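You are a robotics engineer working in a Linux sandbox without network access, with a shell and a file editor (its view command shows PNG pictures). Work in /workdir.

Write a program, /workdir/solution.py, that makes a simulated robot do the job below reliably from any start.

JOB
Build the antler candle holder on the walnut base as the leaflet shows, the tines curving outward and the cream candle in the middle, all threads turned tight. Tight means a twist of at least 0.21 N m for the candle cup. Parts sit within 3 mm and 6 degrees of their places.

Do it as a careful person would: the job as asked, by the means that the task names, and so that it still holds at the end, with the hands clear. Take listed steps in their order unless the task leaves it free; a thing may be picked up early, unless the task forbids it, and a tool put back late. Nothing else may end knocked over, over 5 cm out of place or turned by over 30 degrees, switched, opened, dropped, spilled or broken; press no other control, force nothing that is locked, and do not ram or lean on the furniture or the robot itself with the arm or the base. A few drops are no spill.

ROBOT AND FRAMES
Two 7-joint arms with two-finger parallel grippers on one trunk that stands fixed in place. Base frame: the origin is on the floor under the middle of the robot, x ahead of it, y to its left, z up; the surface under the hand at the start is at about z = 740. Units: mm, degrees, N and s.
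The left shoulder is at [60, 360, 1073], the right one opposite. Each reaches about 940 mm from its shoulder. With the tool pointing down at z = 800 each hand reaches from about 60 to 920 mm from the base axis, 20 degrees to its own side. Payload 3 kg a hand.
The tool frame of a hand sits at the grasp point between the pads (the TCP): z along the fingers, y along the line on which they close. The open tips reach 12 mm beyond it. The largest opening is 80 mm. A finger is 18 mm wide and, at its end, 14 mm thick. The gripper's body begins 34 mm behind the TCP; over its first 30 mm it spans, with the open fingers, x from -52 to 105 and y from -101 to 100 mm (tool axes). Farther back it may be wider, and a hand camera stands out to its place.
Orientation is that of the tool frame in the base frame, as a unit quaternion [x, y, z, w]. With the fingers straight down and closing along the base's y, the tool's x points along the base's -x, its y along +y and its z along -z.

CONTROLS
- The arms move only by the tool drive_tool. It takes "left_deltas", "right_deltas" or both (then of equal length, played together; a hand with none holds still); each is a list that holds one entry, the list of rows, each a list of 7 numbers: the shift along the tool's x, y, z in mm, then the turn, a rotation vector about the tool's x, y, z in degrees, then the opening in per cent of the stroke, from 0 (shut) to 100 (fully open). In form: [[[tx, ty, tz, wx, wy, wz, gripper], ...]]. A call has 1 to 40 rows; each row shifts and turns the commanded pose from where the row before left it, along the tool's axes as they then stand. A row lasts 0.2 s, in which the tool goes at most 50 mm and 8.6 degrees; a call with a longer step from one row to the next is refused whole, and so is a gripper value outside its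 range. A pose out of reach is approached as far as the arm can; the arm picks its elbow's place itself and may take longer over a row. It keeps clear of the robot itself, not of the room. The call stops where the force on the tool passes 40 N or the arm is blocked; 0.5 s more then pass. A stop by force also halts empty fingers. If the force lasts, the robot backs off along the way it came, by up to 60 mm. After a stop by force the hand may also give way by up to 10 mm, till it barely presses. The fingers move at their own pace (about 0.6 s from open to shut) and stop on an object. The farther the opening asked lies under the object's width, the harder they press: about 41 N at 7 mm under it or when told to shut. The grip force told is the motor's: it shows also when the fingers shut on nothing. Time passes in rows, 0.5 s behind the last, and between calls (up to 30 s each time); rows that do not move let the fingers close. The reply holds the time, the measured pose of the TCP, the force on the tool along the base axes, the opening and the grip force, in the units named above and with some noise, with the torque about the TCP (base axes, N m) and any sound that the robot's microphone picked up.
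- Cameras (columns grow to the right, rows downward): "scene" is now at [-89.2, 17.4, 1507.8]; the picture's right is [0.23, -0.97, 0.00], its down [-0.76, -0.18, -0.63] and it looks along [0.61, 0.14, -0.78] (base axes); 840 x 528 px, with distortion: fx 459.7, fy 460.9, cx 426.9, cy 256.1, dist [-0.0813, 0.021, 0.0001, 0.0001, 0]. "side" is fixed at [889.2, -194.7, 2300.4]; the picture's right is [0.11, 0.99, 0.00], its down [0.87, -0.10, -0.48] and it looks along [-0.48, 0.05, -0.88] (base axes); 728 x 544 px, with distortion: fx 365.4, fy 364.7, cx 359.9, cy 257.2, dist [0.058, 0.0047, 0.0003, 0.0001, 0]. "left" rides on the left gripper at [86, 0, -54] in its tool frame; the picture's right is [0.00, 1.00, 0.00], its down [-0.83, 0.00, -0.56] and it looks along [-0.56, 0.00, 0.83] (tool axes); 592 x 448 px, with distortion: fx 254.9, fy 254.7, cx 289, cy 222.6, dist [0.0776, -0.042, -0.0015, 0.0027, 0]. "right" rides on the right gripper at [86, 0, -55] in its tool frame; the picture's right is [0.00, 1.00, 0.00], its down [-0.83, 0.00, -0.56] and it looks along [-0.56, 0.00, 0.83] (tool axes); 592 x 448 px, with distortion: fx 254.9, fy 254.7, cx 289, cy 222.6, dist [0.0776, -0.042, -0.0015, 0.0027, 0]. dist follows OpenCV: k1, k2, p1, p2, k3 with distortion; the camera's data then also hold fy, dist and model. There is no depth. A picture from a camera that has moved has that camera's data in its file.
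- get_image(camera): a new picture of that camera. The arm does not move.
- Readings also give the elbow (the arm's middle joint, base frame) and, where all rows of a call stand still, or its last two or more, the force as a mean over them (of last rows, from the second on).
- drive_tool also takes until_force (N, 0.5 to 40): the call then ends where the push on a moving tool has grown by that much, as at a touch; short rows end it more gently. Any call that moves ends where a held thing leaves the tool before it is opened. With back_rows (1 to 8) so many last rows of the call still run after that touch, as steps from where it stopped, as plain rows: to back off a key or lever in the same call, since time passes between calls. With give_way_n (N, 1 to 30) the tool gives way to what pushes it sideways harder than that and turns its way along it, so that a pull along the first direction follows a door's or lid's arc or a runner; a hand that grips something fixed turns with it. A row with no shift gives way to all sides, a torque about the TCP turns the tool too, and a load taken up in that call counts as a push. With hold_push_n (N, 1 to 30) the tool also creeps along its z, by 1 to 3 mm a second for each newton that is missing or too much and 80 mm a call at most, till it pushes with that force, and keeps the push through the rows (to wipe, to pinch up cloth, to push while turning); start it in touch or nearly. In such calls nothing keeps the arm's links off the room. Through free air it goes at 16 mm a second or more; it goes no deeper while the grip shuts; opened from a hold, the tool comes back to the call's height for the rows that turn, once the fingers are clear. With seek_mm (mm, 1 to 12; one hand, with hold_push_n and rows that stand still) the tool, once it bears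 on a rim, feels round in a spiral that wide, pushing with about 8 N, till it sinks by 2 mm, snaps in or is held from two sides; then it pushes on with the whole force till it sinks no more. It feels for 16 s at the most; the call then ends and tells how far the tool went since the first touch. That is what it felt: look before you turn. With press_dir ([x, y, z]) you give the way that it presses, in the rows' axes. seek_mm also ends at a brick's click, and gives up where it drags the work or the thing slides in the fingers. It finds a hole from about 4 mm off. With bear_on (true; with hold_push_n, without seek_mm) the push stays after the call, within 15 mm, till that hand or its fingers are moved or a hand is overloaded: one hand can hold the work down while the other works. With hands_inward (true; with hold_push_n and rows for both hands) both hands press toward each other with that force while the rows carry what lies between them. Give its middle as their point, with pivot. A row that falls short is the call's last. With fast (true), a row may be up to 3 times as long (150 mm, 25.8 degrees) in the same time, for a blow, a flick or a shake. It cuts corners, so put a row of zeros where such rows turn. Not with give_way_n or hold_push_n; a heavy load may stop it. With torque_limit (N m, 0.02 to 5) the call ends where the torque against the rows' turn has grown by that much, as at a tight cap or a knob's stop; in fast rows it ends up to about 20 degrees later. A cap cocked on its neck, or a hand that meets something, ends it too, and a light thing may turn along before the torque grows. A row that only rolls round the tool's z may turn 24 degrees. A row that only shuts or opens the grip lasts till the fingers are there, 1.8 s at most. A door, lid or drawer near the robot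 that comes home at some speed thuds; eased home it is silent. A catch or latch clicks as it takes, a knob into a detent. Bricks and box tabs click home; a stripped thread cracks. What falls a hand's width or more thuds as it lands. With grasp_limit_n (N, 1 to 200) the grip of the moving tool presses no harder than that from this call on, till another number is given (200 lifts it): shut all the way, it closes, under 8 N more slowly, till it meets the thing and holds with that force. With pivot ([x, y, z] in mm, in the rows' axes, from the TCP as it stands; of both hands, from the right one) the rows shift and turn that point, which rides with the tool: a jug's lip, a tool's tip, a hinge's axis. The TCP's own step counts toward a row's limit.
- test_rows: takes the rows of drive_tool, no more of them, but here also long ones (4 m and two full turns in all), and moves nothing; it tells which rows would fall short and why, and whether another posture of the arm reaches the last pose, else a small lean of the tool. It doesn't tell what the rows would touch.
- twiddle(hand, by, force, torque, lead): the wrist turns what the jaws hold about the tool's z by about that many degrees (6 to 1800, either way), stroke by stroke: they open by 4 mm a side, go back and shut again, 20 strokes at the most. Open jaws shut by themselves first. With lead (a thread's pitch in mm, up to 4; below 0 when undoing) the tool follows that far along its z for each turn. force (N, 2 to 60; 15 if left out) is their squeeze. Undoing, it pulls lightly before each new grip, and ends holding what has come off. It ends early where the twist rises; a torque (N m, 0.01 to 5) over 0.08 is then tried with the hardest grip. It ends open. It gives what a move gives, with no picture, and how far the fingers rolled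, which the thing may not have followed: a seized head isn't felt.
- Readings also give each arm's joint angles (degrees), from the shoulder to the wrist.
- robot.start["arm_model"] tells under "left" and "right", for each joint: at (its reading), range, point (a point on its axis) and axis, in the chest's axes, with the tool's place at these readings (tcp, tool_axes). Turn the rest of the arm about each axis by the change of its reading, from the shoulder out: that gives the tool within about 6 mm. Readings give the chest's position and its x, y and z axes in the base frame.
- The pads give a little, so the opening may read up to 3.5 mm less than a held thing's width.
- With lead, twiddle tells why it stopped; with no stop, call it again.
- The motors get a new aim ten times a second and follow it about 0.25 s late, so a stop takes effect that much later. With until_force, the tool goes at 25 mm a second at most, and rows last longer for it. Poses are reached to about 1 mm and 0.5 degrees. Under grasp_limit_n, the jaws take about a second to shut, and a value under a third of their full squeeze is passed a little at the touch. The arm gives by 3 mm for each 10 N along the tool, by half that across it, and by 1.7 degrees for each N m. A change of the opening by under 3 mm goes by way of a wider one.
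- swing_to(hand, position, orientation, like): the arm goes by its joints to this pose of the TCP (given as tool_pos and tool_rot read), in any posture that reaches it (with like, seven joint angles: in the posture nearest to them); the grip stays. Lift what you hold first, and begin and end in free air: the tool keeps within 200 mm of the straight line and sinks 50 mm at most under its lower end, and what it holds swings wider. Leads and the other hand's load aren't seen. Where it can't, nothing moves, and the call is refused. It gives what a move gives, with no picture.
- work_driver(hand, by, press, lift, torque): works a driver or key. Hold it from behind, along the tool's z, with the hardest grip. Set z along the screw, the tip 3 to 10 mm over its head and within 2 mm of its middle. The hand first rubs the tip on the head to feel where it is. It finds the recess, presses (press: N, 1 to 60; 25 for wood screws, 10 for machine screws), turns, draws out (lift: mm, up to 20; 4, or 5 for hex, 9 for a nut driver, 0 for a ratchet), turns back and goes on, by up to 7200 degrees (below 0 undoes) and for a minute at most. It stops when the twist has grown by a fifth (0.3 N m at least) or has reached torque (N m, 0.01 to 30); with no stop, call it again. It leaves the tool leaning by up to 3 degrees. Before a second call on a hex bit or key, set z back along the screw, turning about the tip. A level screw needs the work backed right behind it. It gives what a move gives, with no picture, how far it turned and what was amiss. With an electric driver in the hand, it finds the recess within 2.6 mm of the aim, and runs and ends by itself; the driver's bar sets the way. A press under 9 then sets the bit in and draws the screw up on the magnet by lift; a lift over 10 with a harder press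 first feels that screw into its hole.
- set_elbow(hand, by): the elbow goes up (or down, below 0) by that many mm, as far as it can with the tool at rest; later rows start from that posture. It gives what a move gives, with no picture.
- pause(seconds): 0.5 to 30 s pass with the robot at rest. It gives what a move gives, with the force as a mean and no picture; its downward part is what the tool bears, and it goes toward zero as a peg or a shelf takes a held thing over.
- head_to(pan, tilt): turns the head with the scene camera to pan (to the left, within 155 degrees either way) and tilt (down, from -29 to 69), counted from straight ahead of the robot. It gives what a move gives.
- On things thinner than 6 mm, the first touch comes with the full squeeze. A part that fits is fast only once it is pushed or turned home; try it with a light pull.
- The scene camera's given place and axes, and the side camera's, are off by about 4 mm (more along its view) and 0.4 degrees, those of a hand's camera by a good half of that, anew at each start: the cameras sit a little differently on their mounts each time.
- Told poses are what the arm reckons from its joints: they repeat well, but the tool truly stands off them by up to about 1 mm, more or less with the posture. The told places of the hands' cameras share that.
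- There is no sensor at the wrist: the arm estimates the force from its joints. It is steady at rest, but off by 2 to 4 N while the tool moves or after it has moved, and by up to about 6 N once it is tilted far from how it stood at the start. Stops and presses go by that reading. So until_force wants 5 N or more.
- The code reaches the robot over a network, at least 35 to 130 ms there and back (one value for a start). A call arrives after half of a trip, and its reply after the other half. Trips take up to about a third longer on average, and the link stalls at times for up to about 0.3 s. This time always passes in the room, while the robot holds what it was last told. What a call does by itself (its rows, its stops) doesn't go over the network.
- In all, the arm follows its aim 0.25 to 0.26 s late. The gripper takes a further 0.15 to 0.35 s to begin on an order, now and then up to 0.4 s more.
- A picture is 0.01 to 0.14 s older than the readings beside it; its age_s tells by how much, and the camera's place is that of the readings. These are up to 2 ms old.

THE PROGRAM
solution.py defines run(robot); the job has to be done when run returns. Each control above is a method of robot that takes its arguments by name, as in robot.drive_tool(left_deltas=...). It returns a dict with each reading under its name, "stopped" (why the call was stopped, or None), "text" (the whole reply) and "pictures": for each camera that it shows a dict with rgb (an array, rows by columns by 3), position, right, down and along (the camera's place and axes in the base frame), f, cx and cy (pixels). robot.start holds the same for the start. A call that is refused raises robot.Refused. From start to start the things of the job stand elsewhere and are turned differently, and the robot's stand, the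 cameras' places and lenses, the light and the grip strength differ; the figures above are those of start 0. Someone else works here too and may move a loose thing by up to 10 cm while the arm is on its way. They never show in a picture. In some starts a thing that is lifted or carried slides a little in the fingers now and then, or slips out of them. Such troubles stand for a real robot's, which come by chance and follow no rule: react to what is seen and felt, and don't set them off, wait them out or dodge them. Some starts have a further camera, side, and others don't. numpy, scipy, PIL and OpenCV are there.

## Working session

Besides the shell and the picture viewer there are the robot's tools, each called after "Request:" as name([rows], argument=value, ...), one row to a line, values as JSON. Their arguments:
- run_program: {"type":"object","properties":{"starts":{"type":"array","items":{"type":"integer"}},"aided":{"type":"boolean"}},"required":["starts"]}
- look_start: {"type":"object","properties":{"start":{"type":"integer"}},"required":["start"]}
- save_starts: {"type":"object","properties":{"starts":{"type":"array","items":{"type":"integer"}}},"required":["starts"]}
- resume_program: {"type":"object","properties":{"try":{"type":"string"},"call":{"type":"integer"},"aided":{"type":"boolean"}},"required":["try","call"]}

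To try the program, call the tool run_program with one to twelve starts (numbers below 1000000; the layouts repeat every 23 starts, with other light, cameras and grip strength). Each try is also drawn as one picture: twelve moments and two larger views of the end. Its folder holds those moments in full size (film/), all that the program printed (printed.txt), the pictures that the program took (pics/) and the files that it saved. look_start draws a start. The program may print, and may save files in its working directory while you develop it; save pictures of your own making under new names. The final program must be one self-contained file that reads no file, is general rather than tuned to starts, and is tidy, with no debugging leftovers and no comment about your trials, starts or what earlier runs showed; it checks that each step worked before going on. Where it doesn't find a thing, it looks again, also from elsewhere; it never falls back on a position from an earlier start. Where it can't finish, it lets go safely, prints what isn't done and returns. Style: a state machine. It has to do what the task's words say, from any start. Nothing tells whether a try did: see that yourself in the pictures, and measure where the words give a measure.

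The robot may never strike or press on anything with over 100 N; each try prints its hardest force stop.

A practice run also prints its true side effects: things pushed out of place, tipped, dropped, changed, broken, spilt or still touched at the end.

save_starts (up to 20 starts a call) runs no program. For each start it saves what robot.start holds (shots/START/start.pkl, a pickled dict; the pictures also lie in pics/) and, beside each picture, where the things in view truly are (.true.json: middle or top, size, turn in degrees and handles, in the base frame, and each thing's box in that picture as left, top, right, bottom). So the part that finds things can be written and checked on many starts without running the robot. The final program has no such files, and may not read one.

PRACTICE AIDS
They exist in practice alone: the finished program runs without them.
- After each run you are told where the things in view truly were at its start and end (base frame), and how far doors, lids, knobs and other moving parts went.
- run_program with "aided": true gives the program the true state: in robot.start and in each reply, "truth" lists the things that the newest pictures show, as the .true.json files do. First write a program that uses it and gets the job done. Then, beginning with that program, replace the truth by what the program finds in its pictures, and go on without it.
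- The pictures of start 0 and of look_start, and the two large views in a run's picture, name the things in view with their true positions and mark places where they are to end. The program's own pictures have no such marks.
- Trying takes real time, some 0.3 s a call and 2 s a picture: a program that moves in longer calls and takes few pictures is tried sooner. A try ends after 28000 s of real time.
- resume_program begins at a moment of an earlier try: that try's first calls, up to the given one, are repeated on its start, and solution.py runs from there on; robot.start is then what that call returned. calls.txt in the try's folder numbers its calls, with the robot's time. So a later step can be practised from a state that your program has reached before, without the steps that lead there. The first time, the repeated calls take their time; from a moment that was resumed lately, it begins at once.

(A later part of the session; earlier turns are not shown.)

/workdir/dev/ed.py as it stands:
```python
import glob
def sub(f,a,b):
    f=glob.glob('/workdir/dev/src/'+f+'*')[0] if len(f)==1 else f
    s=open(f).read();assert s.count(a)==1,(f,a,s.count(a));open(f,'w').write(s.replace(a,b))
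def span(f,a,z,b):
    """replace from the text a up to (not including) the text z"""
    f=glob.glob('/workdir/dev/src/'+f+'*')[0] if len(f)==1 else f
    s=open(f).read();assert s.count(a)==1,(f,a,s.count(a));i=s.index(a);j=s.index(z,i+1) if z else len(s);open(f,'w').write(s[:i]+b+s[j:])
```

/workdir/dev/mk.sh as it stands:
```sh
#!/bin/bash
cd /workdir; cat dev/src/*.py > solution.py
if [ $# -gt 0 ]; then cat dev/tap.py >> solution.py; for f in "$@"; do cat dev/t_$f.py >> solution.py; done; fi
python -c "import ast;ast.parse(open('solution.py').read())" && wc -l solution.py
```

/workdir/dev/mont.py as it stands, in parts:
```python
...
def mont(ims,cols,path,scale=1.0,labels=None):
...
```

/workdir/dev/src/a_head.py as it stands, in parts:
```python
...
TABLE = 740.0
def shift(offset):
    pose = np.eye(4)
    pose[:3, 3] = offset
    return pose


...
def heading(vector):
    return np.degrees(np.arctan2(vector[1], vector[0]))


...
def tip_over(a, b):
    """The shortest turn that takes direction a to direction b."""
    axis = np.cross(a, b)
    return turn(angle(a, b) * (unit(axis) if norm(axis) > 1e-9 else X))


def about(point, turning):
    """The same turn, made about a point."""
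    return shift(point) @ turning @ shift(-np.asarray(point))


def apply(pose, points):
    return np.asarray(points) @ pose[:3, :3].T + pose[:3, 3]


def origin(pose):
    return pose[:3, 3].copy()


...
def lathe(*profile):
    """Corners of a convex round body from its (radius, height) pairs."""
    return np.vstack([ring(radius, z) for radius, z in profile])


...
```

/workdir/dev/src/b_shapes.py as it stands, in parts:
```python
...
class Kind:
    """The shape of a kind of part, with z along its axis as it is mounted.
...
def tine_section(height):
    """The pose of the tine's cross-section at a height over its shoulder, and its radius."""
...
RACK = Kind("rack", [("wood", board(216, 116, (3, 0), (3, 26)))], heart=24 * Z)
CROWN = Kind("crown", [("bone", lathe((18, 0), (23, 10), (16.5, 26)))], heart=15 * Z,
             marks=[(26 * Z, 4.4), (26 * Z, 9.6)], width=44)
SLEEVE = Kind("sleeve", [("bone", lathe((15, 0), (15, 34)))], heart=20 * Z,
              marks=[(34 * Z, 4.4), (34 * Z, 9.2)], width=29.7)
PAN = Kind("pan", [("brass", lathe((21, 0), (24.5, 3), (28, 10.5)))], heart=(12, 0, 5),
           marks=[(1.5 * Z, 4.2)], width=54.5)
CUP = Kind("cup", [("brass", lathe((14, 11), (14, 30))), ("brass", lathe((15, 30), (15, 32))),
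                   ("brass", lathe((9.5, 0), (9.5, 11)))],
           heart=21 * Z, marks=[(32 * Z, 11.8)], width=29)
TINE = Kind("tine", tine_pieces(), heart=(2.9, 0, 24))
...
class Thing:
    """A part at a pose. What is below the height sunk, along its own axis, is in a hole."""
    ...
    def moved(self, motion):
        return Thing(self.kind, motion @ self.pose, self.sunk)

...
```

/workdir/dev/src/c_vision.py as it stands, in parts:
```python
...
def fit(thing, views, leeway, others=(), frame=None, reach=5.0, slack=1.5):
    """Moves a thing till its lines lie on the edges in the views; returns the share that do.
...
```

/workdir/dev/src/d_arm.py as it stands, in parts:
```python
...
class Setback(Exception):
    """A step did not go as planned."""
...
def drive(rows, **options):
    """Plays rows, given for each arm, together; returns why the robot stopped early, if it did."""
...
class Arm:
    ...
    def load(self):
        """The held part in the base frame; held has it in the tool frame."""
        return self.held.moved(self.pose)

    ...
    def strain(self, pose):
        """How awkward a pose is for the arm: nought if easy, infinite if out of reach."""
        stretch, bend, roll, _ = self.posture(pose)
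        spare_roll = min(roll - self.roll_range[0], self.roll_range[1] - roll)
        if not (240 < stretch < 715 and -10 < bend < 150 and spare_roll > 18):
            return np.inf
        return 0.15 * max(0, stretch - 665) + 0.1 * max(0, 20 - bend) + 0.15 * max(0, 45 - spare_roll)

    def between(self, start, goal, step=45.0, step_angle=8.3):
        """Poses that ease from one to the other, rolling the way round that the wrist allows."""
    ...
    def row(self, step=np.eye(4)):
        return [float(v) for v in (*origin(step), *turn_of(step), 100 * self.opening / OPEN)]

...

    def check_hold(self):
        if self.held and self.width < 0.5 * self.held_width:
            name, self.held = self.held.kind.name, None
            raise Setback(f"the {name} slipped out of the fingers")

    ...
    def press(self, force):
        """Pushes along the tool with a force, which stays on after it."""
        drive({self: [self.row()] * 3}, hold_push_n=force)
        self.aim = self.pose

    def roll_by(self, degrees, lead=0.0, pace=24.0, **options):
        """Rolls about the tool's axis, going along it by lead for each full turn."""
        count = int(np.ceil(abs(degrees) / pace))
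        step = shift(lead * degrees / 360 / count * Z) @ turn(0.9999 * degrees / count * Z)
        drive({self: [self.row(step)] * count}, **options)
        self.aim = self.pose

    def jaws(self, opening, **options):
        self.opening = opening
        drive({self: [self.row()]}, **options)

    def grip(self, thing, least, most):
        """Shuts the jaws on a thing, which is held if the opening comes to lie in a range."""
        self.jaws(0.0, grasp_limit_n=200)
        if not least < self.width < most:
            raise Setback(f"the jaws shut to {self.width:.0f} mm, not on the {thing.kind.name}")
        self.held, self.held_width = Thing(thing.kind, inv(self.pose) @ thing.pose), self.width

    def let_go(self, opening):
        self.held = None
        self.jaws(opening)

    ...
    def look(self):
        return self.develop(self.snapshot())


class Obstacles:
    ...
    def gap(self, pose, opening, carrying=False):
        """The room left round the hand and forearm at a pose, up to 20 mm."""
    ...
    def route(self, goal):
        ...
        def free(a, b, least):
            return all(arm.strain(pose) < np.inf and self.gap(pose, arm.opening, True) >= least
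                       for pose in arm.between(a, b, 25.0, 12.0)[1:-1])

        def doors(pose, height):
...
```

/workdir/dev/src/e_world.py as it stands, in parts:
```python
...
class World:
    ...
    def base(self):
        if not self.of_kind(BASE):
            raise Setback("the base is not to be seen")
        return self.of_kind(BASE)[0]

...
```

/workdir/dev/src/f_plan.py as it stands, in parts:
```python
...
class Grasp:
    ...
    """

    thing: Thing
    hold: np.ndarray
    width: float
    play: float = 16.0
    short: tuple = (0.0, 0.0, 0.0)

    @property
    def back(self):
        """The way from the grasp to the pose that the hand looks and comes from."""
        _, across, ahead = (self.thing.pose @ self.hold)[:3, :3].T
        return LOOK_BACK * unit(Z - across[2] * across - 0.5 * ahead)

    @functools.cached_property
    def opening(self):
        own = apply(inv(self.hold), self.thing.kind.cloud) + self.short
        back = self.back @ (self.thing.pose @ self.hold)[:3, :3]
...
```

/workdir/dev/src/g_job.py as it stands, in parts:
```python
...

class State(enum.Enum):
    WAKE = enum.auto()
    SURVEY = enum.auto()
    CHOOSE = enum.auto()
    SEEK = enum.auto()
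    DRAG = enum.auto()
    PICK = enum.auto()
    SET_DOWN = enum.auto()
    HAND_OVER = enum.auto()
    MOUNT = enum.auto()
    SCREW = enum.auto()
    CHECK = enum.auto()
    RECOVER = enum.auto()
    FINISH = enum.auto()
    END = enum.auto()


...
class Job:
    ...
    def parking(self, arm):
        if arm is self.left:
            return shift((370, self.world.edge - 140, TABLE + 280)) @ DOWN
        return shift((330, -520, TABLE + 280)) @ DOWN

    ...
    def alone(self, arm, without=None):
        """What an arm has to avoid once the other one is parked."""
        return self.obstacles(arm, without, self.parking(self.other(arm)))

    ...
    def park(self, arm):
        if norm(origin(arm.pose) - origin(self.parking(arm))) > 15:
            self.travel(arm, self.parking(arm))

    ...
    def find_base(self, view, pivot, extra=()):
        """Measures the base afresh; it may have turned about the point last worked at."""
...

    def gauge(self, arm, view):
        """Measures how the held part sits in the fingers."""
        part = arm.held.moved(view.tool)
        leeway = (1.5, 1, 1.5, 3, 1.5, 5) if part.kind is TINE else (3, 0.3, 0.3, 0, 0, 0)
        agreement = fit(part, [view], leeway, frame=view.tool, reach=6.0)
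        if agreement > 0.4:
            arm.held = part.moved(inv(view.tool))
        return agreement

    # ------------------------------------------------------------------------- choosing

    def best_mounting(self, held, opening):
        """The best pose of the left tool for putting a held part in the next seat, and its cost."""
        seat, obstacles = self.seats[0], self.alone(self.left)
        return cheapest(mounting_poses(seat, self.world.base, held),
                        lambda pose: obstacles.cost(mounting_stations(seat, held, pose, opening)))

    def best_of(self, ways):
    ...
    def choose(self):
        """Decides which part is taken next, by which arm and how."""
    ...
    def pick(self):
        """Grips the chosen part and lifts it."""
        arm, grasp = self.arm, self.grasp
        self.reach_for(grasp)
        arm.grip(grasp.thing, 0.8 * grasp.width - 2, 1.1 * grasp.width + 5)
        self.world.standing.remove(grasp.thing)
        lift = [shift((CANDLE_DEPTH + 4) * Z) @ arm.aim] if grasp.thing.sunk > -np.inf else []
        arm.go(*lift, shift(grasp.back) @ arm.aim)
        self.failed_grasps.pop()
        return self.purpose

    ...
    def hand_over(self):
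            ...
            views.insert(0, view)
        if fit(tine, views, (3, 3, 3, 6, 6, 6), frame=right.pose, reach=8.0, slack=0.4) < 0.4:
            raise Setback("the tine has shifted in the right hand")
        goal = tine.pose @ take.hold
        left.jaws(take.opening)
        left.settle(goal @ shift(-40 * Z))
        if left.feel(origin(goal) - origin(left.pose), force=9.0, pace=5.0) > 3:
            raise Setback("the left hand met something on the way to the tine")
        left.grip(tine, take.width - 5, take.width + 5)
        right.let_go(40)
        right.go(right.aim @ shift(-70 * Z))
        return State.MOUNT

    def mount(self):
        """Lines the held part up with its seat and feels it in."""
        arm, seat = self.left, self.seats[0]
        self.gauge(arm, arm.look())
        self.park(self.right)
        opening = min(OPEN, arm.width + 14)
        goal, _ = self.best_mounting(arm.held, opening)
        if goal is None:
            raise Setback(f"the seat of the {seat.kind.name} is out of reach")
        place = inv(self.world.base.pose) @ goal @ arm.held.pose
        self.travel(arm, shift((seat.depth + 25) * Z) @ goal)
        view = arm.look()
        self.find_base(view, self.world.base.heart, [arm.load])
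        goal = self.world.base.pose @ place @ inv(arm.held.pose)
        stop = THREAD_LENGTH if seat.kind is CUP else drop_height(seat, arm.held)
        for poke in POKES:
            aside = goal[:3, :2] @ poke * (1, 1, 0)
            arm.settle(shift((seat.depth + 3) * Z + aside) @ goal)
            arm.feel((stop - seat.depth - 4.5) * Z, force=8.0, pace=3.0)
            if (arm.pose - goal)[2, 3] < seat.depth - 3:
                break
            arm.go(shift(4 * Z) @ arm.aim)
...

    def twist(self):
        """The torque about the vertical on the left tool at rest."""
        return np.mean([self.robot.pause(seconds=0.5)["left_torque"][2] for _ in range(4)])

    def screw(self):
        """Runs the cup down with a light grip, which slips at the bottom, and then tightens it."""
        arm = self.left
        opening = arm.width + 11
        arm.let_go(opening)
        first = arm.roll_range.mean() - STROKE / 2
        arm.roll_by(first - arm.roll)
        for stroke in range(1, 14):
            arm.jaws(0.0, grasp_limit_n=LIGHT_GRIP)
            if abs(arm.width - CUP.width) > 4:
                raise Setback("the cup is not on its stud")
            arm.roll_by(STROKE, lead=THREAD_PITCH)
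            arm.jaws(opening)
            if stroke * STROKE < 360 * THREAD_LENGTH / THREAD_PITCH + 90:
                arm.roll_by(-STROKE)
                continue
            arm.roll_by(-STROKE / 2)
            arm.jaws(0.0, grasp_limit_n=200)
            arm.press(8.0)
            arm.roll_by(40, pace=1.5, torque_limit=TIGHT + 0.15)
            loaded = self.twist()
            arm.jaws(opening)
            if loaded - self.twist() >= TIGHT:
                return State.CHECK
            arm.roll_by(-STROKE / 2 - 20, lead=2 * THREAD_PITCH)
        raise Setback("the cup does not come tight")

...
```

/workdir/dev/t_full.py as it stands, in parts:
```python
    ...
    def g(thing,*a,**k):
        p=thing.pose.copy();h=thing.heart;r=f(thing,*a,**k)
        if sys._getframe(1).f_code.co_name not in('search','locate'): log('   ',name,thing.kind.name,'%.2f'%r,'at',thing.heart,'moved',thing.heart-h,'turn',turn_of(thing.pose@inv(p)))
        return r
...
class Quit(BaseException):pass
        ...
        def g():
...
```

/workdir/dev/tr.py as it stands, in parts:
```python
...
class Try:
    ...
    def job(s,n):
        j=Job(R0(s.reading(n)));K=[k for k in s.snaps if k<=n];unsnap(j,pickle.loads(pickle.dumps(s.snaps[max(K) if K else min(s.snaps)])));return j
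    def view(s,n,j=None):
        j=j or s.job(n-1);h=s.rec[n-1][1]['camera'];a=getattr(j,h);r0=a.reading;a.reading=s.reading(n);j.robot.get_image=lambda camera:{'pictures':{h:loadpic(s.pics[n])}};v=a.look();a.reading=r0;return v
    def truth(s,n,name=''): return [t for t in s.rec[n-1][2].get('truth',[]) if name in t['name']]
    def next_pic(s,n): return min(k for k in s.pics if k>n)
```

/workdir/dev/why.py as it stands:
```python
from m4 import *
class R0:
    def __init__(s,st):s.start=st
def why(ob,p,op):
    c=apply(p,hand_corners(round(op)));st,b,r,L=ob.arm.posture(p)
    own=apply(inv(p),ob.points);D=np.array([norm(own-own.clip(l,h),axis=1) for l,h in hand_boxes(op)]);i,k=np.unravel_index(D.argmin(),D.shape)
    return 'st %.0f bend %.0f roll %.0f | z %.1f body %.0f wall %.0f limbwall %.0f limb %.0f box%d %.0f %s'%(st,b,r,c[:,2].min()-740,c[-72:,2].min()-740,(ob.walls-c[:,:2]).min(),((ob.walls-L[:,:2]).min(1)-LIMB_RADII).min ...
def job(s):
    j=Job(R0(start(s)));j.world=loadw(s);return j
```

View /workdir/v/a.png

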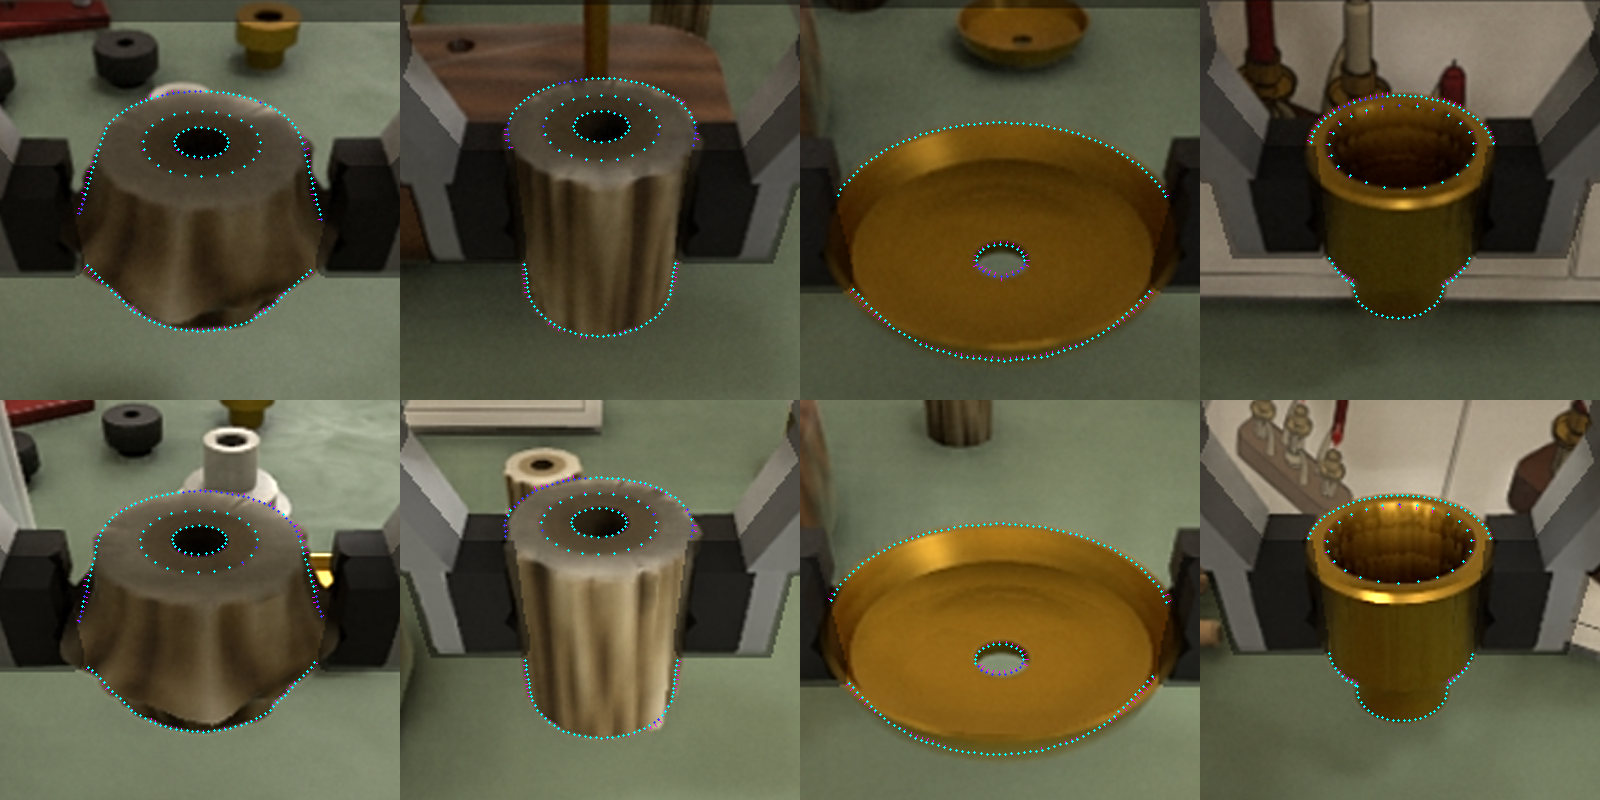

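```bash
cd /workdir/dev; cat > m7.py <<'E'
from tr import *
for nm in('013_start3','013_start10'):
    T=Try(nm)
    for n,S in T.snaps.items():
        if S['state']=='MOUNT':
            j=T.job(n);k=j.left.held.kind;o=[]
            for m in(n+1,T.next_pic(n+1)):
                v=T.view(m,j);t=min(T.truth(m),key=lambda t:norm(t['centre']-origin(v.tool)))
                if k.name in t['name']:o.append((apply(inv(v.tool),t['centre'])+k.height/2*Z).round(1))
                p=j.left.held.moved(v.tool);fit(p,[v],(3,1,3,0,0,0),frame=v.tool,reach=6.);o.append('fit%s'%origin(inv(v.tool)@p.pose).round(1))
            print(k.name,origin(j.left.held.pose).round(1),*o,t['size'],t['tilt'],'yaw %.0f'%heading(-v.tool[:3,0]))
E
python m7.py
```

```text
crown [-0.3 -0.5 16.2] [ 0.2  0.3 16.5] fit[-2.7  0.1 16.9] [ 0.8  0.3 16.7] fit[-2.   0.2 16.5] [48.0, 46.0, 26.0] 0 yaw 1
sleeve [-0.5  0.1 24.4] [-0.   0.3 23.7] fit[-0.5  0.1 23.5] [ 1.  -0.  24.3] fit[-0.9  0.1 23.8] [31.0, 29.0, 34.0] 0 yaw -30
pan [ 0.6  0.  13.1] [ 1.9  0.  12.9] fit[-1.   0.1 13. ] [ 2.   0.5 12.4] fit[ 0.   0.1 12.7] [56.0, 56.0, 11.0] 0 yaw -0
cup [-0.3  0.1 25.5] [ 0.1  0.2 24.9] fit[ 1.1  0.1 24.1] [ 0.3  0.4 25.5] fit[ 2.4  0.3 23.1] [30.0, 30.0, 32.0] 0 yaw -2
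crown [ 0.5 -0.  17.8] [ 1.6 -0.6 16.5] fit[-2.2 -0.  17.8] [ 0.9  0.3 17.3] fit[-1.3 -0.1 17.4] [48.0, 46.0, 26.0] 0 yaw 180
sleeve [ 0.4  0.6 24.9] [ 0.8 -0.2 24.5] fit[-0.8  0.  25. ] [ 1.  -0.5 24.3] fit[-1.5 -0.1 25.5] [31.0, 29.0, 34.0] 0 yaw -150
pan [-0.1  0.  14.2] [ 1.2 -0.3 13.4] fit[-1.9  0.7 14.2] [ 0.9 -0.1 13.9] fit[ 0.2  0.5 13.4] [56.0, 56.0, 11.0] 1 yaw 0
cup [ 0.6 -0.1 25.5] [ 0.7  0.4 25.2] fit[ 1.2  0.1 24.9] [ 0.5 -0.2 25.5] fit[ 2.6 -0.1 23.9] [30.0, 30.0, 32.0] 0 yaw 0
```

```bash
cd /workdir/dev; python - <<'E'
from ed import *
span('b','CROWN = Kind','CUP = Kind','''CROWN = Kind("crown", [("bone", lathe((18, 0), (23, 11), (16.5, 27.2)))], heart=15 * Z,
             marks=[(27.4 * Z, 4.4), (27.4 * Z, 9.6)], width=45)
SLEEVE = Kind("sleeve", [("bone", lathe((14, 0), (15, 2), (15, 34.8)))], heart=20 * Z,
              marks=[(34.8 * Z, 4.4), (34.8 * Z, 9.2)], width=29.7)
PAN = Kind("pan", [("brass", lathe((19, 0), (24.5, 4.5), (28, 12)))], heart=(12, 0, 5),
           marks=[(3 * Z, 4.2)], width=54.5)
''')
E
cat > m7.py <<'E'
from tr import *
for nm in sys.argv[1:]:
    T=Try(nm)
    for n,S in T.snaps.items():
        if S['state']=='MOUNT':
            j=T.job(n);k=j.left.held.kind;o=[];tr=[]
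            for m in(n+1,T.next_pic(n+1)):
                v=T.view(m,j);t=min(T.truth(m),key=lambda t:norm(t['centre']-origin(v.tool)))
                if k.name.split()[-1] in t['name']:tr.append((apply(inv(v.tool),t['centre'])+t['size'][2]/2*Z))
                p=j.left.held.moved(v.tool);r=fit(p,[v],(3,.5,.5,0,0,0),frame=v.tool,reach=6.);o.append('fit%.2f %s'%(r,origin(inv(v.tool)@p.pose).round(1)))
            print(k.name,origin(j.left.held.pose).round(1),'true',np.mean(tr,0).round(1),*o,t['tilt'])
E
python m7.py 013_start3 013_start10
```

```text
crown [-0.3 -0.5 16.2] true [ 0.5  0.3 16.6] fit0.65 [-0.5  0.1 17. ] fit0.63 [-0.5  0.2 17. ] 0
sleeve [-0.5  0.1 24.4] true [ 0.5  0.1 24. ] fit0.89 [ 0.1  0.1 24. ] fit0.83 [-0.2  0.1 24.2] 0
pan [ 0.6  0.  13.1] true [ 1.9  0.3 12.9] fit0.80 [-0.9  0.1 14.4] fit0.80 [ 0.5  0.4 13.7] 0
cup [-0.3  0.1 25.5] true [ 0.2  0.3 25.2] fit0.90 [ 0.4  0.1 24.7] fit0.82 [-0.  -0.  24.5] 0
crown [ 0.5 -0.  17.8] true [ 1.2 -0.1 16.9] fit0.60 [-0.3 -0.1 18.3] fit0.59 [-0.3 -0.2 18.2] 0
sleeve [ 0.4  0.6 24.9] true [ 0.9 -0.4 24.4] fit0.82 [ 0.2  0.  25.1] fit0.80 [-0.2 -0.1 25.4] 0
pan [-0.1  0.  14.2] true [ 1.1 -0.2 13.9] fit0.82 [-1.8  0.6 15.5] fit0.68 [ 0.3  0.5 14.8] 1
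cup [ 0.6 -0.1 25.5] true [ 0.6  0.1 25.3] fit0.99 [ 1.1  0.  24.9] fit0.86 [ 1.4 -0.2 24.6] 0
```

```bash
cd /workdir/dev; python - <<'E'
from ed import *
span('b','CROWN = Kind','CUP = Kind','''CROWN = Kind("crown", [("bone", lathe((18, 0), (23, 10), (16.5, 26)))], heart=15 * Z,
             marks=[(26.3 * Z, 4.4), (26.3 * Z, 9.6)], width=45)
SLEEVE = Kind("sleeve", [("bone", lathe((15, 0), (15, 34)))], heart=20 * Z,
              marks=[(34.3 * Z, 4.4), (34.3 * Z, 9.2)], width=29.7)
PAN = Kind("pan", [("brass", lathe((21, 0), (24.5, 3), (28, 11)))], heart=(12, 0, 5),
           marks=[(2 * Z, 4.2)], width=54.5)
''')
sub('d','''            return all(arm.strain(pose) < np.inf and self.gap(pose, arm.opening, True) >= least
                       for pose in arm.between(a, b, 25.0, 12.0)[1:-1])
''','''            poses = arm.between(a, b, 25.0, 12.0)[1:-1]
            return (np.inf not in itertools.dropwhile(np.isinf, map(arm.strain, [a] + poses))
                    and all(self.gap(pose, arm.opening, True) >= least for pose in poses))
''')
span('g','POKES = ','class State','''POKES = [(0, 0), (-1.7, 0), (1.7, 0), (0, 1.6), (0, -1.6), (-3.4, 0), (3.4, 0),
         (-1.8, 1.6), (-1.8, -1.6), (1.8, 1.6), (1.8, -1.6)]
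THREAD_PITCH, THREAD_LENGTH = 1.25, 5.6
STROKE, LIGHT_GRIP, TIGHT = 216.0, 8.0, 0.31


''')
span('g','    def gauge','    # ------------------------------------------------------------------------- choosing','''    def gauge(self, arm, view):
        """Measures how the held part sits in the fingers. Of a round part only a slide shows."""
        part = arm.held.moved(view.tool)
        before = part.heart
        leeway = (1.5, 1, 1.5, 3, 1.5, 5) if part.kind is TINE else (1, 0.3, 3, 0, 0, 0)
        agreement = fit(part, [view], leeway, frame=view.tool, reach=8.0)
        if agreement > 0.4 and (part.kind is TINE or norm(part.heart - before) > 3.2):
            arm.held = part.moved(inv(view.tool))

''')
sub('g','''        self.gauge(arm, arm.look())
        self.park(self.right)
''','''        self.park(self.right)
''')
sub('g','''        self.find_base(view, self.world.base.heart, [arm.load])
''','''        self.gauge(arm, view)
        self.find_base(view, self.world.base.heart, [arm.load])
''')
span('g','    def twist','    def check','''    def screw(self):
        """Runs the cup down with a light grip, which slips at the bottom, and then tightens it."""
        arm = self.left
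        opening = arm.width + 11
        arm.let_go(opening)
        first = arm.roll_range.mean() - STROKE / 2
        arm.roll_by(first - arm.roll)
        for stroke in range(1, 14):
            arm.jaws(0.0, grasp_limit_n=LIGHT_GRIP)
            if abs(arm.width - CUP.width) > 4:
                raise Setback("the cup is not on its stud")
            arm.roll_by(STROKE, lead=THREAD_PITCH)
            arm.jaws(opening)
            if stroke * STROKE < 360 * THREAD_LENGTH / THREAD_PITCH + 90:
                arm.roll_by(-STROKE)
                continue
            arm.roll_by(-STROKE / 2)
            arm.jaws(0.0, grasp_limit_n=200)
            if all(arm.tighten(TIGHT) for _ in range(2)):
                arm.jaws(opening)
                return State.CHECK
            arm.jaws(opening)
            arm.roll_by(first - arm.roll, lead=3 * THREAD_PITCH)
        raise Setback("the cup does not come tight")

''')
sub('d','''        drive({self: [self.row(step)] * count}, **options)
        self.aim = self.pose
''','''        stopped = drive({self: [self.row(step)] * count}, **options)
        self.aim = self.pose
        return stopped

    def tighten(self, torque):
        """Bears down and turns on slowly; tells whether the twist rose to this torque."""
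        self.press(8.0)
        return "torque" in (self.roll_by(30, pace=1.0, torque_limit=torque) or "")
''')
E
python - <<'E'
import pickle
s,r=pickle.load(open('/workdir/runs/013_start10/rec.pkl','rb'));print({x.get('stopped') for n,k,x in r})
E
cat > m8.py <<'E'
from m4 import *
ims=[]
for s in map(int,sys.argv[1:]):
    im=cv2.imread('/workdir/v/plan%02d.png'%s)[...,::-1];print(im.shape);ims.append(im)
mont(ims,3,'../v/a.png')
E
python m8.py 0 5 7 13 18 10
```

```text
{None, 'stopped in row 9 (left hand): the torque grew by the amount asked; the commanded pose is now the measured one', 'stopped in row 3 (left hand): the torque grew by the amount asked; the commanded pose is now the measured one', 'stopped in row 2 (left hand): the torque grew by the amount asked; the commanded pose is now the measured one', "stopped in row 4 (left hand): the force on the tool changed by as much as was asked; the commanded pose now lies on the row's line, as far along as the tool got", "stopped in row 5 (left hand): the force on the tool changed by as much as was asked; the commanded pose now lies on the row's line, as far along as the tool got", "stopped in row 3 (left hand): the force on the tool changed by as much as was asked; the commanded pose now lies on the row's line, as far along as the tool got", 'stopped in row 5 (left hand): the held thing left the tool; the commanded pose is now the measured one'}
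(384, 608, 3)
(384, 608, 3)
(384, 608, 3)
(384, 608, 3)
(384, 608, 3)
(384, 608, 3)
```

View /workdir/v/a.png

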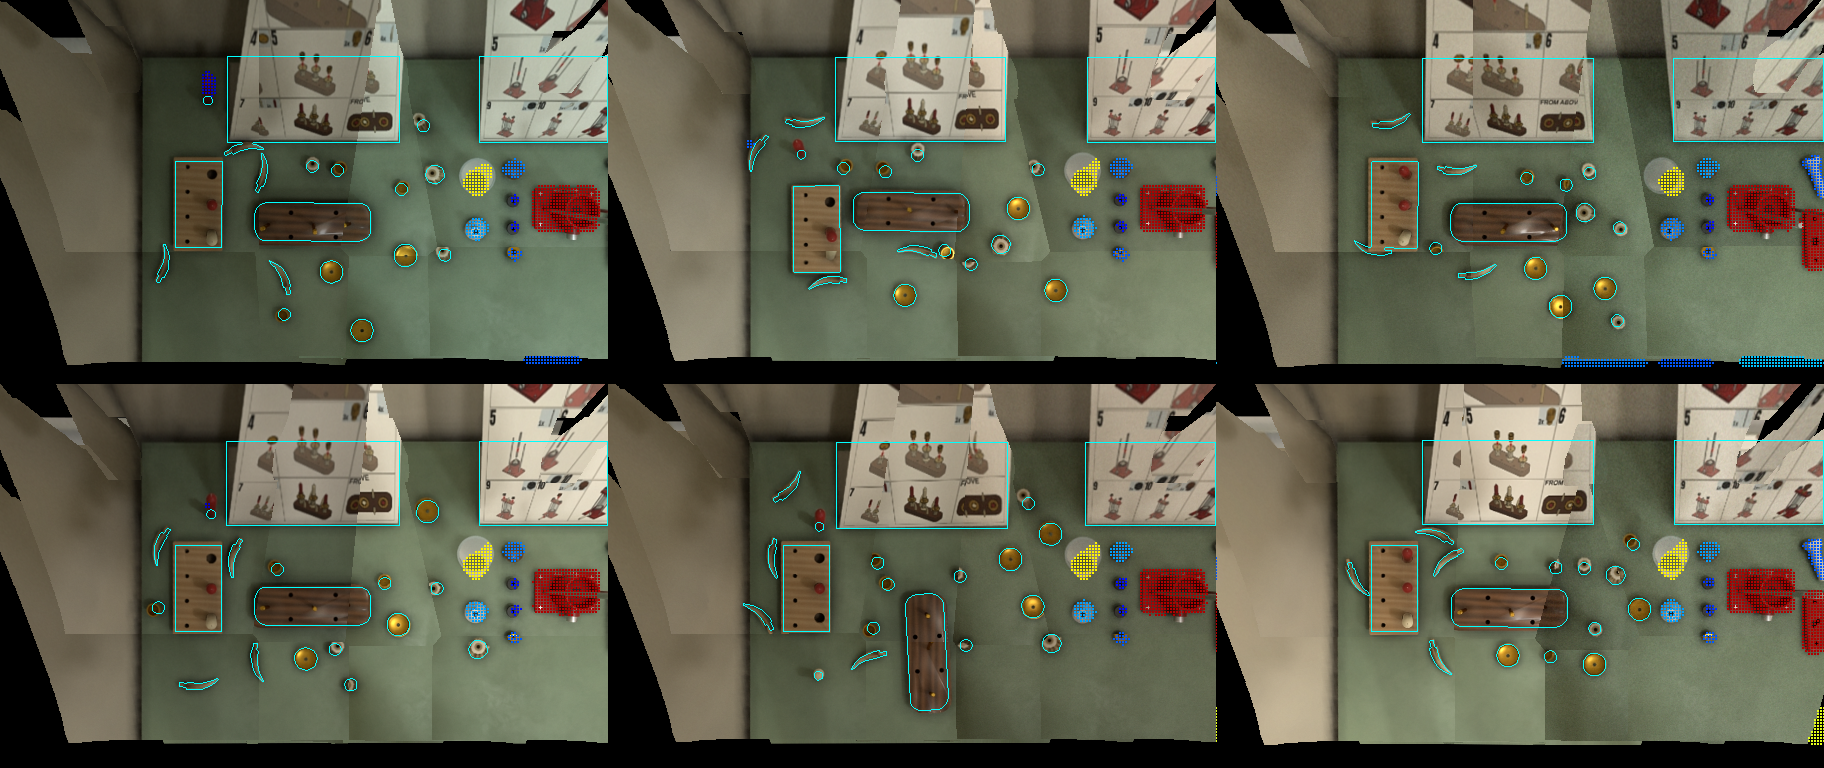

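```bash
cd /workdir/dev; python - <<'E'
from ed import *
span('d','    def grip(self','    def let_go','''    def grip(self, thing, width):
        """Shuts the jaws on a thing of some width and checks that they stopped on it."""
        wide = self.opening
        self.jaws(0.0, grasp_limit_n=200)
        if not 0.7 * width - 2 < self.width < wide - 2:
            raise Setback(f"the jaws shut to {self.width:.0f} mm, not on the {thing.kind.name}")
        self.held, self.held_width = Thing(thing.kind, inv(self.pose) @ thing.pose), width

''')
sub('f','''    @property
    def flaw(self):''','''    def squared(self, tool):
        """The thing as it will lie once the jaws of a tool at this pose have lined it up."""
        middle, across = origin(self.thing.pose @ self.hold), tool[:3, 1]
        axis = self.thing.axis
        if self.thing.kind is TINE:
            axis = (self.thing.pose @ tine_section(origin(self.hold)[2])[0])[:3, 2]
        return self.thing.moved(shift((origin(tool) - middle) @ across * across)
                                @ about(middle, tip_over(axis, axis - axis @ across * across)))

    @property
    def flaw(self):''')
sub('g','arm.grip(grasp.thing, 0.8 * grasp.width - 2, 1.1 * grasp.width + 5)','arm.grip(grasp.squared(arm.pose), grasp.width)')
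sub('g','left.grip(tine, take.width - 5, take.width + 5)','left.grip(tine, take.width)')
E
cat > m9.py <<'E'
from why import *
j=job(2);w=j.world;w.standing=[t for t in w.standing if t.kind not in(CUP,PAN,SLEEVE,CROWN)];w.built=[Thing(s.kind,s.pose) for s in j.seats[:10]];j.seats=j.seats[10:]
j.choose();g=j.grasp;a=j.arm;print(a.name,j.purpose,g.thing.heart,g.thing.axis);ob=j.alone(a);goal=shift(g.back)@g.pose
for p in a.between(j.parking(a),goal,60,30): print(origin(p).round(),a.strain(p),why(ob,p,40))
E
python m9.py
```

```text
right State.HAND_OVER [476.66 292.46 751.36] [-1.  -0.1  0. ]
[ 331. -516. 1019.] 0.0 st 272 bend 57 roll -26 | z 267.1 body 313 wall 650 limbwall 652 limb 276 box11 226 [ 602. -530. 1010.]
[ 336. -489. 1012.] 0.0 st 262 bend 56 roll -27 | z 260.0 body 306 wall 643 limbwall 646 limb 268 box11 218 [ 602. -500. 1010.]
[ 346. -438.  999.] 0.0 st 247 bend 54 roll -29 | z 246.9 body 293 wall 623 limbwall 637 limb 252 box10 202 [ 602. -522. 1010.]
[ 357. -384.  985.] 0.0 st 241 bend 51 roll -31 | z 232.8 body 279 wall 595 limbwall 626 limb 241 box10 171 [ 602. -455. 1010.]
[ 367. -330.  971.] 0.0 st 245 bend 47 roll -33 | z 218.6 body 265 wall 571 limbwall 615 limb 242 box10 156 [ 602. -440. 1010.]
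[ 378. -275.  957.] 0.0 st 258 bend 42 roll -36 | z 204.5 body 251 wall 552 limbwall 605 limb 253 box10 177 [ 602. -440. 1010.]
[ 388. -221.  942.] 0.0 st 280 bend 38 roll -40 | z 190.5 body 236 wall 537 limbwall 594 limb 274 box9 196 [ 588. -282.  820.]
[ 399. -166.  928.] 0.0 st 310 bend 35 roll -46 | z 176.4 body 222 wall 528 limbwall 583 limb 250 box4 164 [489. -40. 826.]
[ 410. -112.  914.] 0.0 st 345 bend 33 roll -52 | z 162.2 body 208 wall 518 limbwall 573 limb 212 box4 104 [486. -24. 849.]
[420. -58. 900.] 0.0 st 385 bend 33 roll -60 | z 148.1 body 194 wall 505 limbwall 562 limb 182 box5 56 [486. -24. 849.]
[431.  -3. 886.] 0.0 st 428 bend 34 roll -69 | z 134.0 body 180 wall 478 limbwall 508 limb 148 box4 37 [482.  -9. 849.]
[442.  51. 872.] 0.0 st 474 bend 35 roll -78 | z 120.0 body 166 wall 410 limbwall 453 limb 118 box4 0 [468.  70. 866.]
[452. 106. 858.] 0.0 st 522 bend 38 roll -89 | z 105.9 body 152 wall 346 limbwall 399 limb 103 box0 0 [444.  82. 852.]
[463. 160. 844.] 0.0 st 571 bend 42 roll -99 | z 91.8 body 138 wall 288 limbwall 344 limb 101 box4 1 [461. 184. 849.]
[473. 214. 830.] 0.0 st 621 bend 47 roll -110 | z 77.6 body 124 wall 234 limbwall 290 limb 63 box0 0 [474. 180. 824.]
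[483. 265. 816.] 0.6615422949155799 st 669 bend 54 roll -121 | z 64.5 body 110 wall 186 limbwall 239 limb 28 box8 6 [461. 184. 849.]
[489. 292. 809.] 4.56037258402709 st 695 bend 60 roll -127 | z 57.4 body 103 wall 156 limbwall 212 limb 10 box8 23 [470. 195. 826.]
[489. 296. 808.] 5.084673930508018 st 699 bend 61 roll -128 | z 56.5 body 102 wall 152 limbwall 208 limb 8 box8 25 [470. 195. 826.]
```

```bash
cd /workdir/dev; python - <<'E'
from ed import *
sub('d','240 < stretch','220 < stretch')
sub('g','(330, -520, TABLE + 280)','(390, -520, TABLE + 280)')
E
timeout 300 python m6.py 2 15 2>&1 | tail -3
echo '{"only":[10,11,12,13],"most":4}' > cfg.json; ./mk.sh full; (setsid nohup bash -c 'for i in $(seq 12); do sleep 90; top -b -n2 -d3 | awk "/^top/{n++} n==2" | sed -n "3p;8,12p" | cut -c1-100 >> /tmp/top.log; done' >/dev/null 2>&1 &)
```

```text
2 sim 291 cpu 8 {} pan:r cup:r FAIL PICK tine the right arm has no free way
15 sim 294 cpu 11 {} sle:r DRAGpan:r30 pan:r tin:r45 FAIL PICK tine the right arm has no free way
1771 solution.py
```

Request:
run_program(starts=[3,13,18,2], aided=true)

```text
start 3: the program ran to its end; ended at 131 s after 76 calls; force stops 0; side effects: none; picture: runs/014_start3/film.png
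truly, at the start (base frame, mm): walnut base middle [624.0, 117.0, 797.0], turned -90.0 degrees; knobbly antler crown middle [632.0, -181.0, 753.0], turned -26.0 degrees; antler sleeve middle [512.0, 17.0, 757.0], turned -47.0 degrees; drip pan middle [488.0, -91.0, 745.0], turned -134.0 degrees; candle middle [616.0, 334.0, 783.0], turned 90.0 degrees; antler sleeve middle [746.0, -24.0, 757.0], turned -48.0 degrees; drip pan middle [800.0, -137.0, 745.0], turned -104.0 degrees; candle middle [546.0, 334.0, 783.0], turned 90.0 degrees; antler sleeve middle [717.0, -210.0, 757.0], turned -113.0 degrees; drip pan middle [697.0, -102.0, 745.0], turned 168.0 degrees; candle middle [741.0, 277.0, 778.0], turned -160.0 degrees; antler tine middle [459.0, 477.0, 746.0], turned -101.0 degrees; antler tine middle [530.0, 243.0, 746.0], turned -144.0 degrees; antler tine middle [864.0, 428.0, 746.0], turned -51.0 degrees; antler tine middle [726.0, 497.0, 746.0], turned -11.0 degrees; candle cup middle [765.0, 118.0, 756.0], turned -73.0 degrees
truly, at the end (base frame, mm): walnut base middle [624.0, 117.0, 797.0], turned -90.0 degrees; knobbly antler crown middle [632.0, -181.0, 753.0], turned -26.0 degrees; antler sleeve middle [512.0, 17.0, 757.0], turned -47.0 degrees; drip pan middle [488.0, -91.0, 745.0], turned -134.0 degrees; candle middle [616.0, 334.0, 783.0], turned 90.0 degrees; antler sleeve middle [746.0, -24.0, 757.0], turned -48.0 degrees; drip pan middle [800.0, -137.0, 745.0], turned -104.0 degrees; candle middle [546.0, 334.0, 783.0], turned 90.0 degrees; antler sleeve middle [717.0, -210.0, 757.0], turned -113.0 degrees; drip pan middle [697.0, -102.0, 745.0], turned 168.0 degrees; candle middle [741.0, 277.0, 778.0], turned -160.0 degrees; antler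 tine middle [459.0, 477.0, 746.0], turned -101.0 degrees; antler tine middle [530.0, 243.0, 746.0], turned -144.0 degrees; antler tine middle [864.0, 428.0, 746.0], turned -51.0 degrees; antler tine middle [335.0, 115.0, 746.0], turned 48.0 degrees; candle cup middle [765.0, 118.0, 756.0], turned -73.0 degrees
call 31 PICK: stopped in row 12 (left hand): the arm was blocked; the commanded pose is now the measured one
call 46 SURVEY: stopped in row 8 (left hand): the arm was blocked (forearm on something outside); the commanded pose is now the measured one
call 61 SURVEY: stopped in row 9 (left hand): the arm was blocked (forearm on something outside); the commanded pose is now the measured one
call 76 SURVEY: stopped in row 9 (left hand): the arm was blocked (forearm on something outside); the commanded pose is now the measured one
quit, left 4
real 290

start 13: the program ran to its end; ended at 396 s after 204 calls; force stops 0; side effects: candle tine is still touched; picture: runs/014_start13/film.png
truly, at the start (base frame, mm): walnut base middle [624.0, 117.0, 797.0], turned -90.0 degrees; knobbly antler crown middle [514.0, -295.0, 753.0], turned -176.0 degrees; antler sleeve middle [667.0, -193.0, 757.0], turned 51.0 degrees; drip pan middle [576.0, -96.0, 745.0], turned 114.0 degrees; candle middle [669.0, 370.0, 783.0], turned 90.0 degrees; antler sleeve middle [515.0, 61.0, 757.0], turned 179.0 degrees; drip pan middle [491.0, 133.0, 745.0], turned 44.0 degrees; candle middle [599.0, 370.0, 783.0], turned 90.0 degrees; antler sleeve middle [426.0, 22.0, 757.0], turned -73.0 degrees; drip pan middle [858.0, -169.0, 745.0], turned -131.0 degrees; candle middle [853.0, 370.0, 778.0], turned -42.0 degrees; antler tine middle [482.0, 253.0, 746.0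], turned 72.0 degrees; antler tine middle [432.0, 402.0, 746.0], turned 159.0 degrees; antler tine middle [744.0, 310.0, 746.0], turned 49.0 degrees; antler tine middle [774.0, 494.0, 746.0], turned 42.0 degrees; candle cup middle [620.0, 502.0, 756.0], turned 46.0 degrees
truly, at the end (base frame, mm): walnut base middle [624.0, 117.0, 797.0], turned -90.0 degrees; knobbly antler crown middle [514.0, -295.0, 753.0], turned -176.0 degrees; antler sleeve middle [667.0, -193.0, 757.0], turned 51.0 degrees; drip pan middle [576.0, -96.0, 745.0], turned 114.0 degrees; candle middle [669.0, 370.0, 783.0], turned 90.0 degrees; antler sleeve middle [515.0, 61.0, 757.0], turned 179.0 degrees; drip pan middle [491.0, 133.0, 745.0], turned 44.0 degrees; candle middle [599.0, 370.0, 783.0], turned 90.0 degrees; antler sleeve middle [426.0, 22.0, 757.0], turned -73.0 degrees; drip pan middle [858.0, -169.0, 745.0], turned -131.0 degrees; candle middle [853.0, 370.0, 778.0], turned -42.0 degrees; antler tine middle [663.0, 67.0, 809.0], turned -88.0 degrees; antler tine middle [585.0, 67.0, 809.0], turned 93.0 degrees; antler tine middle [663.0, 167.0, 809.0], turned -90.0 degrees; antler tine middle [583.0, 168.0, 872.0], turned 84.0 degrees; candle cup middle [620.0, 502.0, 756.0], turned 46.0 degrees
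call 99 PICK: stopped in row 13 (left hand): the arm was blocked; the commanded pose is now the measured one
call 145 CHECK: the base is not where it was
call 203 MOUNT: the tine does not go home
call 204 SET_DOWN: there is no free place for the tine
quit, left 1
real 806

start 18: the program ran to its end; ended at 284 s after 127 calls; force stops 0; side effects: candle tine is still touched; picture: runs/014_start18/film.png
truly, at the start (base frame, mm): walnut base middle [507.0, 102.0, 797.0], turned -177.0 degrees; knobbly antler crown middle [530.0, -210.0, 753.0], turned -159.0 degrees; antler sleeve middle [525.0, 4.0, 757.0], turned -83.0 degrees; drip pan middle [621.0, -163.0, 745.0], turned -117.0 degrees; candle middle [669.0, 370.0, 783.0], turned 90.0 degrees; antler sleeve middle [697.0, 19.0, 757.0], turned 12.0 degrees; drip pan middle [802.0, -208.0, 745.0], turned 178.0 degrees; candle middle [448.0, 372.0, 778.0], turned -171.0 degrees; antler sleeve middle [879.0, -153.0, 757.0], turned -146.0 degrees; drip pan middle [740.0, -107.0, 745.0], turned 69.0 degrees; candle middle [821.0, 369.0, 778.0], turned -26.0 degrees; antler tine middle [594.0, 518.0, 746.0], turned -74.0 degrees; antler tine middle [488.0, 247.0, 746.0], turned -5.0 degrees; antler tine middle [743.0, 482.0, 746.0], turned 63.0 degrees; antler tine middle [920.0, 450.0, 746.0], turned -160.0 degrees; candle cup middle [731.0, 224.0, 756.0], turned -132.0 degrees
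truly, at the end (base frame, mm): walnut base middle [507.0, 102.0, 797.0], turned -177.0 degrees; knobbly antler crown middle [530.0, -210.0, 753.0], turned -159.0 degrees; antler sleeve middle [525.0, 4.0, 757.0], turned -83.0 degrees; drip pan middle [621.0, -163.0, 745.0], turned -117.0 degrees; candle middle [669.0, 370.0, 783.0], turned 90.0 degrees; antler sleeve middle [697.0, 19.0, 757.0], turned 12.0 degrees; drip pan middle [802.0, -208.0, 745.0], turned 178.0 degrees; candle middle [448.0, 372.0, 778.0], turned -171.0 degrees; antler sleeve middle [879.0, -153.0, 757.0], turned -146.0 degrees; drip pan middle [740.0, -107.0, 745.0], turned 69.0 degrees; candle middle [821.0, 369.0, 778.0], turned -26.0 degrees; antler tine middle [455.0, 139.0, 809.0], turned 5.0 degrees; antler tine middle [459.0, 61.0, 809.0], turned -177.0 degrees; antler tine middle [743.0, 482.0, 746.0], turned 63.0 degrees; antler tine middle [560.0, 66.0, 870.0], turned -175.0 degrees; candle cup middle [731.0, 224.0, 756.0], turned -132.0 degrees
call 126 MOUNT: the tine does not go home
call 127 SET_DOWN: there is no free place for the tine
call 127 SET_DOWN: there is no free place for the tine
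call 127 SET_DOWN: there is no free place for the tine
quit, left 2
real 567

start 2: the program ran to its end; ended at 193 s after 102 calls; force stops 0; side effects: candle tine is still touched; picture: runs/014_start2/film.png
truly, at the start (base frame, mm): walnut base middle [472.0, 85.0, 797.0], turned -75.0 degrees; knobbly antler crown middle [703.0, -63.0, 753.0], turned 75.0 degrees; antler sleeve middle [507.0, -140.0, 757.0], turned -100.0 degrees; drip pan middle [761.0, -182.0, 745.0], turned -132.0 degrees; candle middle [669.0, 370.0, 783.0], turned 90.0 degrees; antler sleeve middle [617.0, 134.0, 757.0], turned 98.0 degrees; drip pan middle [495.0, -221.0, 745.0], turned -22.0 degrees; candle middle [599.0, 370.0, 783.0], turned 90.0 degrees; antler sleeve middle [721.0, 73.0, 757.0], turned -72.0 degrees; drip pan middle [617.0, -35.0, 745.0], turned -75.0 degrees; candle middle [739.0, 370.0, 783.0], turned 90.0 degrees; antler tine middle [474.0, 284.0, 746.0], turned 85.0 degrees; antler tine middle [478.0, 485.0, 746.0], turned 98.0 degrees; antler tine middle [777.0, 245.0, 746.0], turned 52.0 degrees; antler tine middle [645.0, 273.0, 746.0], turned -151.0 degrees; candle cup middle [834.0, 375.0, 756.0], turned -137.0 degrees
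truly, at the end (base frame, mm): walnut base middle [472.0, 85.0, 797.0], turned -75.0 degrees; knobbly antler crown middle [703.0, -63.0, 753.0], turned 75.0 degrees; antler sleeve middle [507.0, -140.0, 757.0], turned -100.0 degrees; drip pan middle [761.0, -182.0, 745.0], turned -132.0 degrees; candle middle [669.0, 370.0, 783.0], turned 90.0 degrees; antler sleeve middle [617.0, 134.0, 757.0], turned 98.0 degrees; drip pan middle [495.0, -221.0, 745.0], turned -22.0 degrees; candle middle [599.0, 370.0, 783.0], turned 90.0 degrees; antler sleeve middle [721.0, 73.0, 757.0], turned -72.0 degrees; drip pan middle [617.0, -35.0, 745.0], turned -75.0 degrees; candle middle [739.0, 370.0, 783.0], turned 90.0 degrees; antler tine middle [522.0, 47.0, 809.0], turned -70.0 degrees; antler tine middle [478.0, 485.0, 746.0], turned 98.0 degrees; antler tine middle [443.0, 25.0, 872.0], turned 103.0 degrees; antler tine middle [645.0, 273.0, 746.0], turned -151.0 degrees; candle cup middle [834.0, 375.0, 756.0], turned -137.0 degrees
call 58 PICK: stopped in row 11 (left hand): the arm was blocked; the commanded pose is now the measured one
call 101 MOUNT: the tine does not go home
call 102 SET_DOWN: there is no free place for the tine
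call 102 SET_DOWN: there is no free place for the tine
quit, left 3
real 425
```

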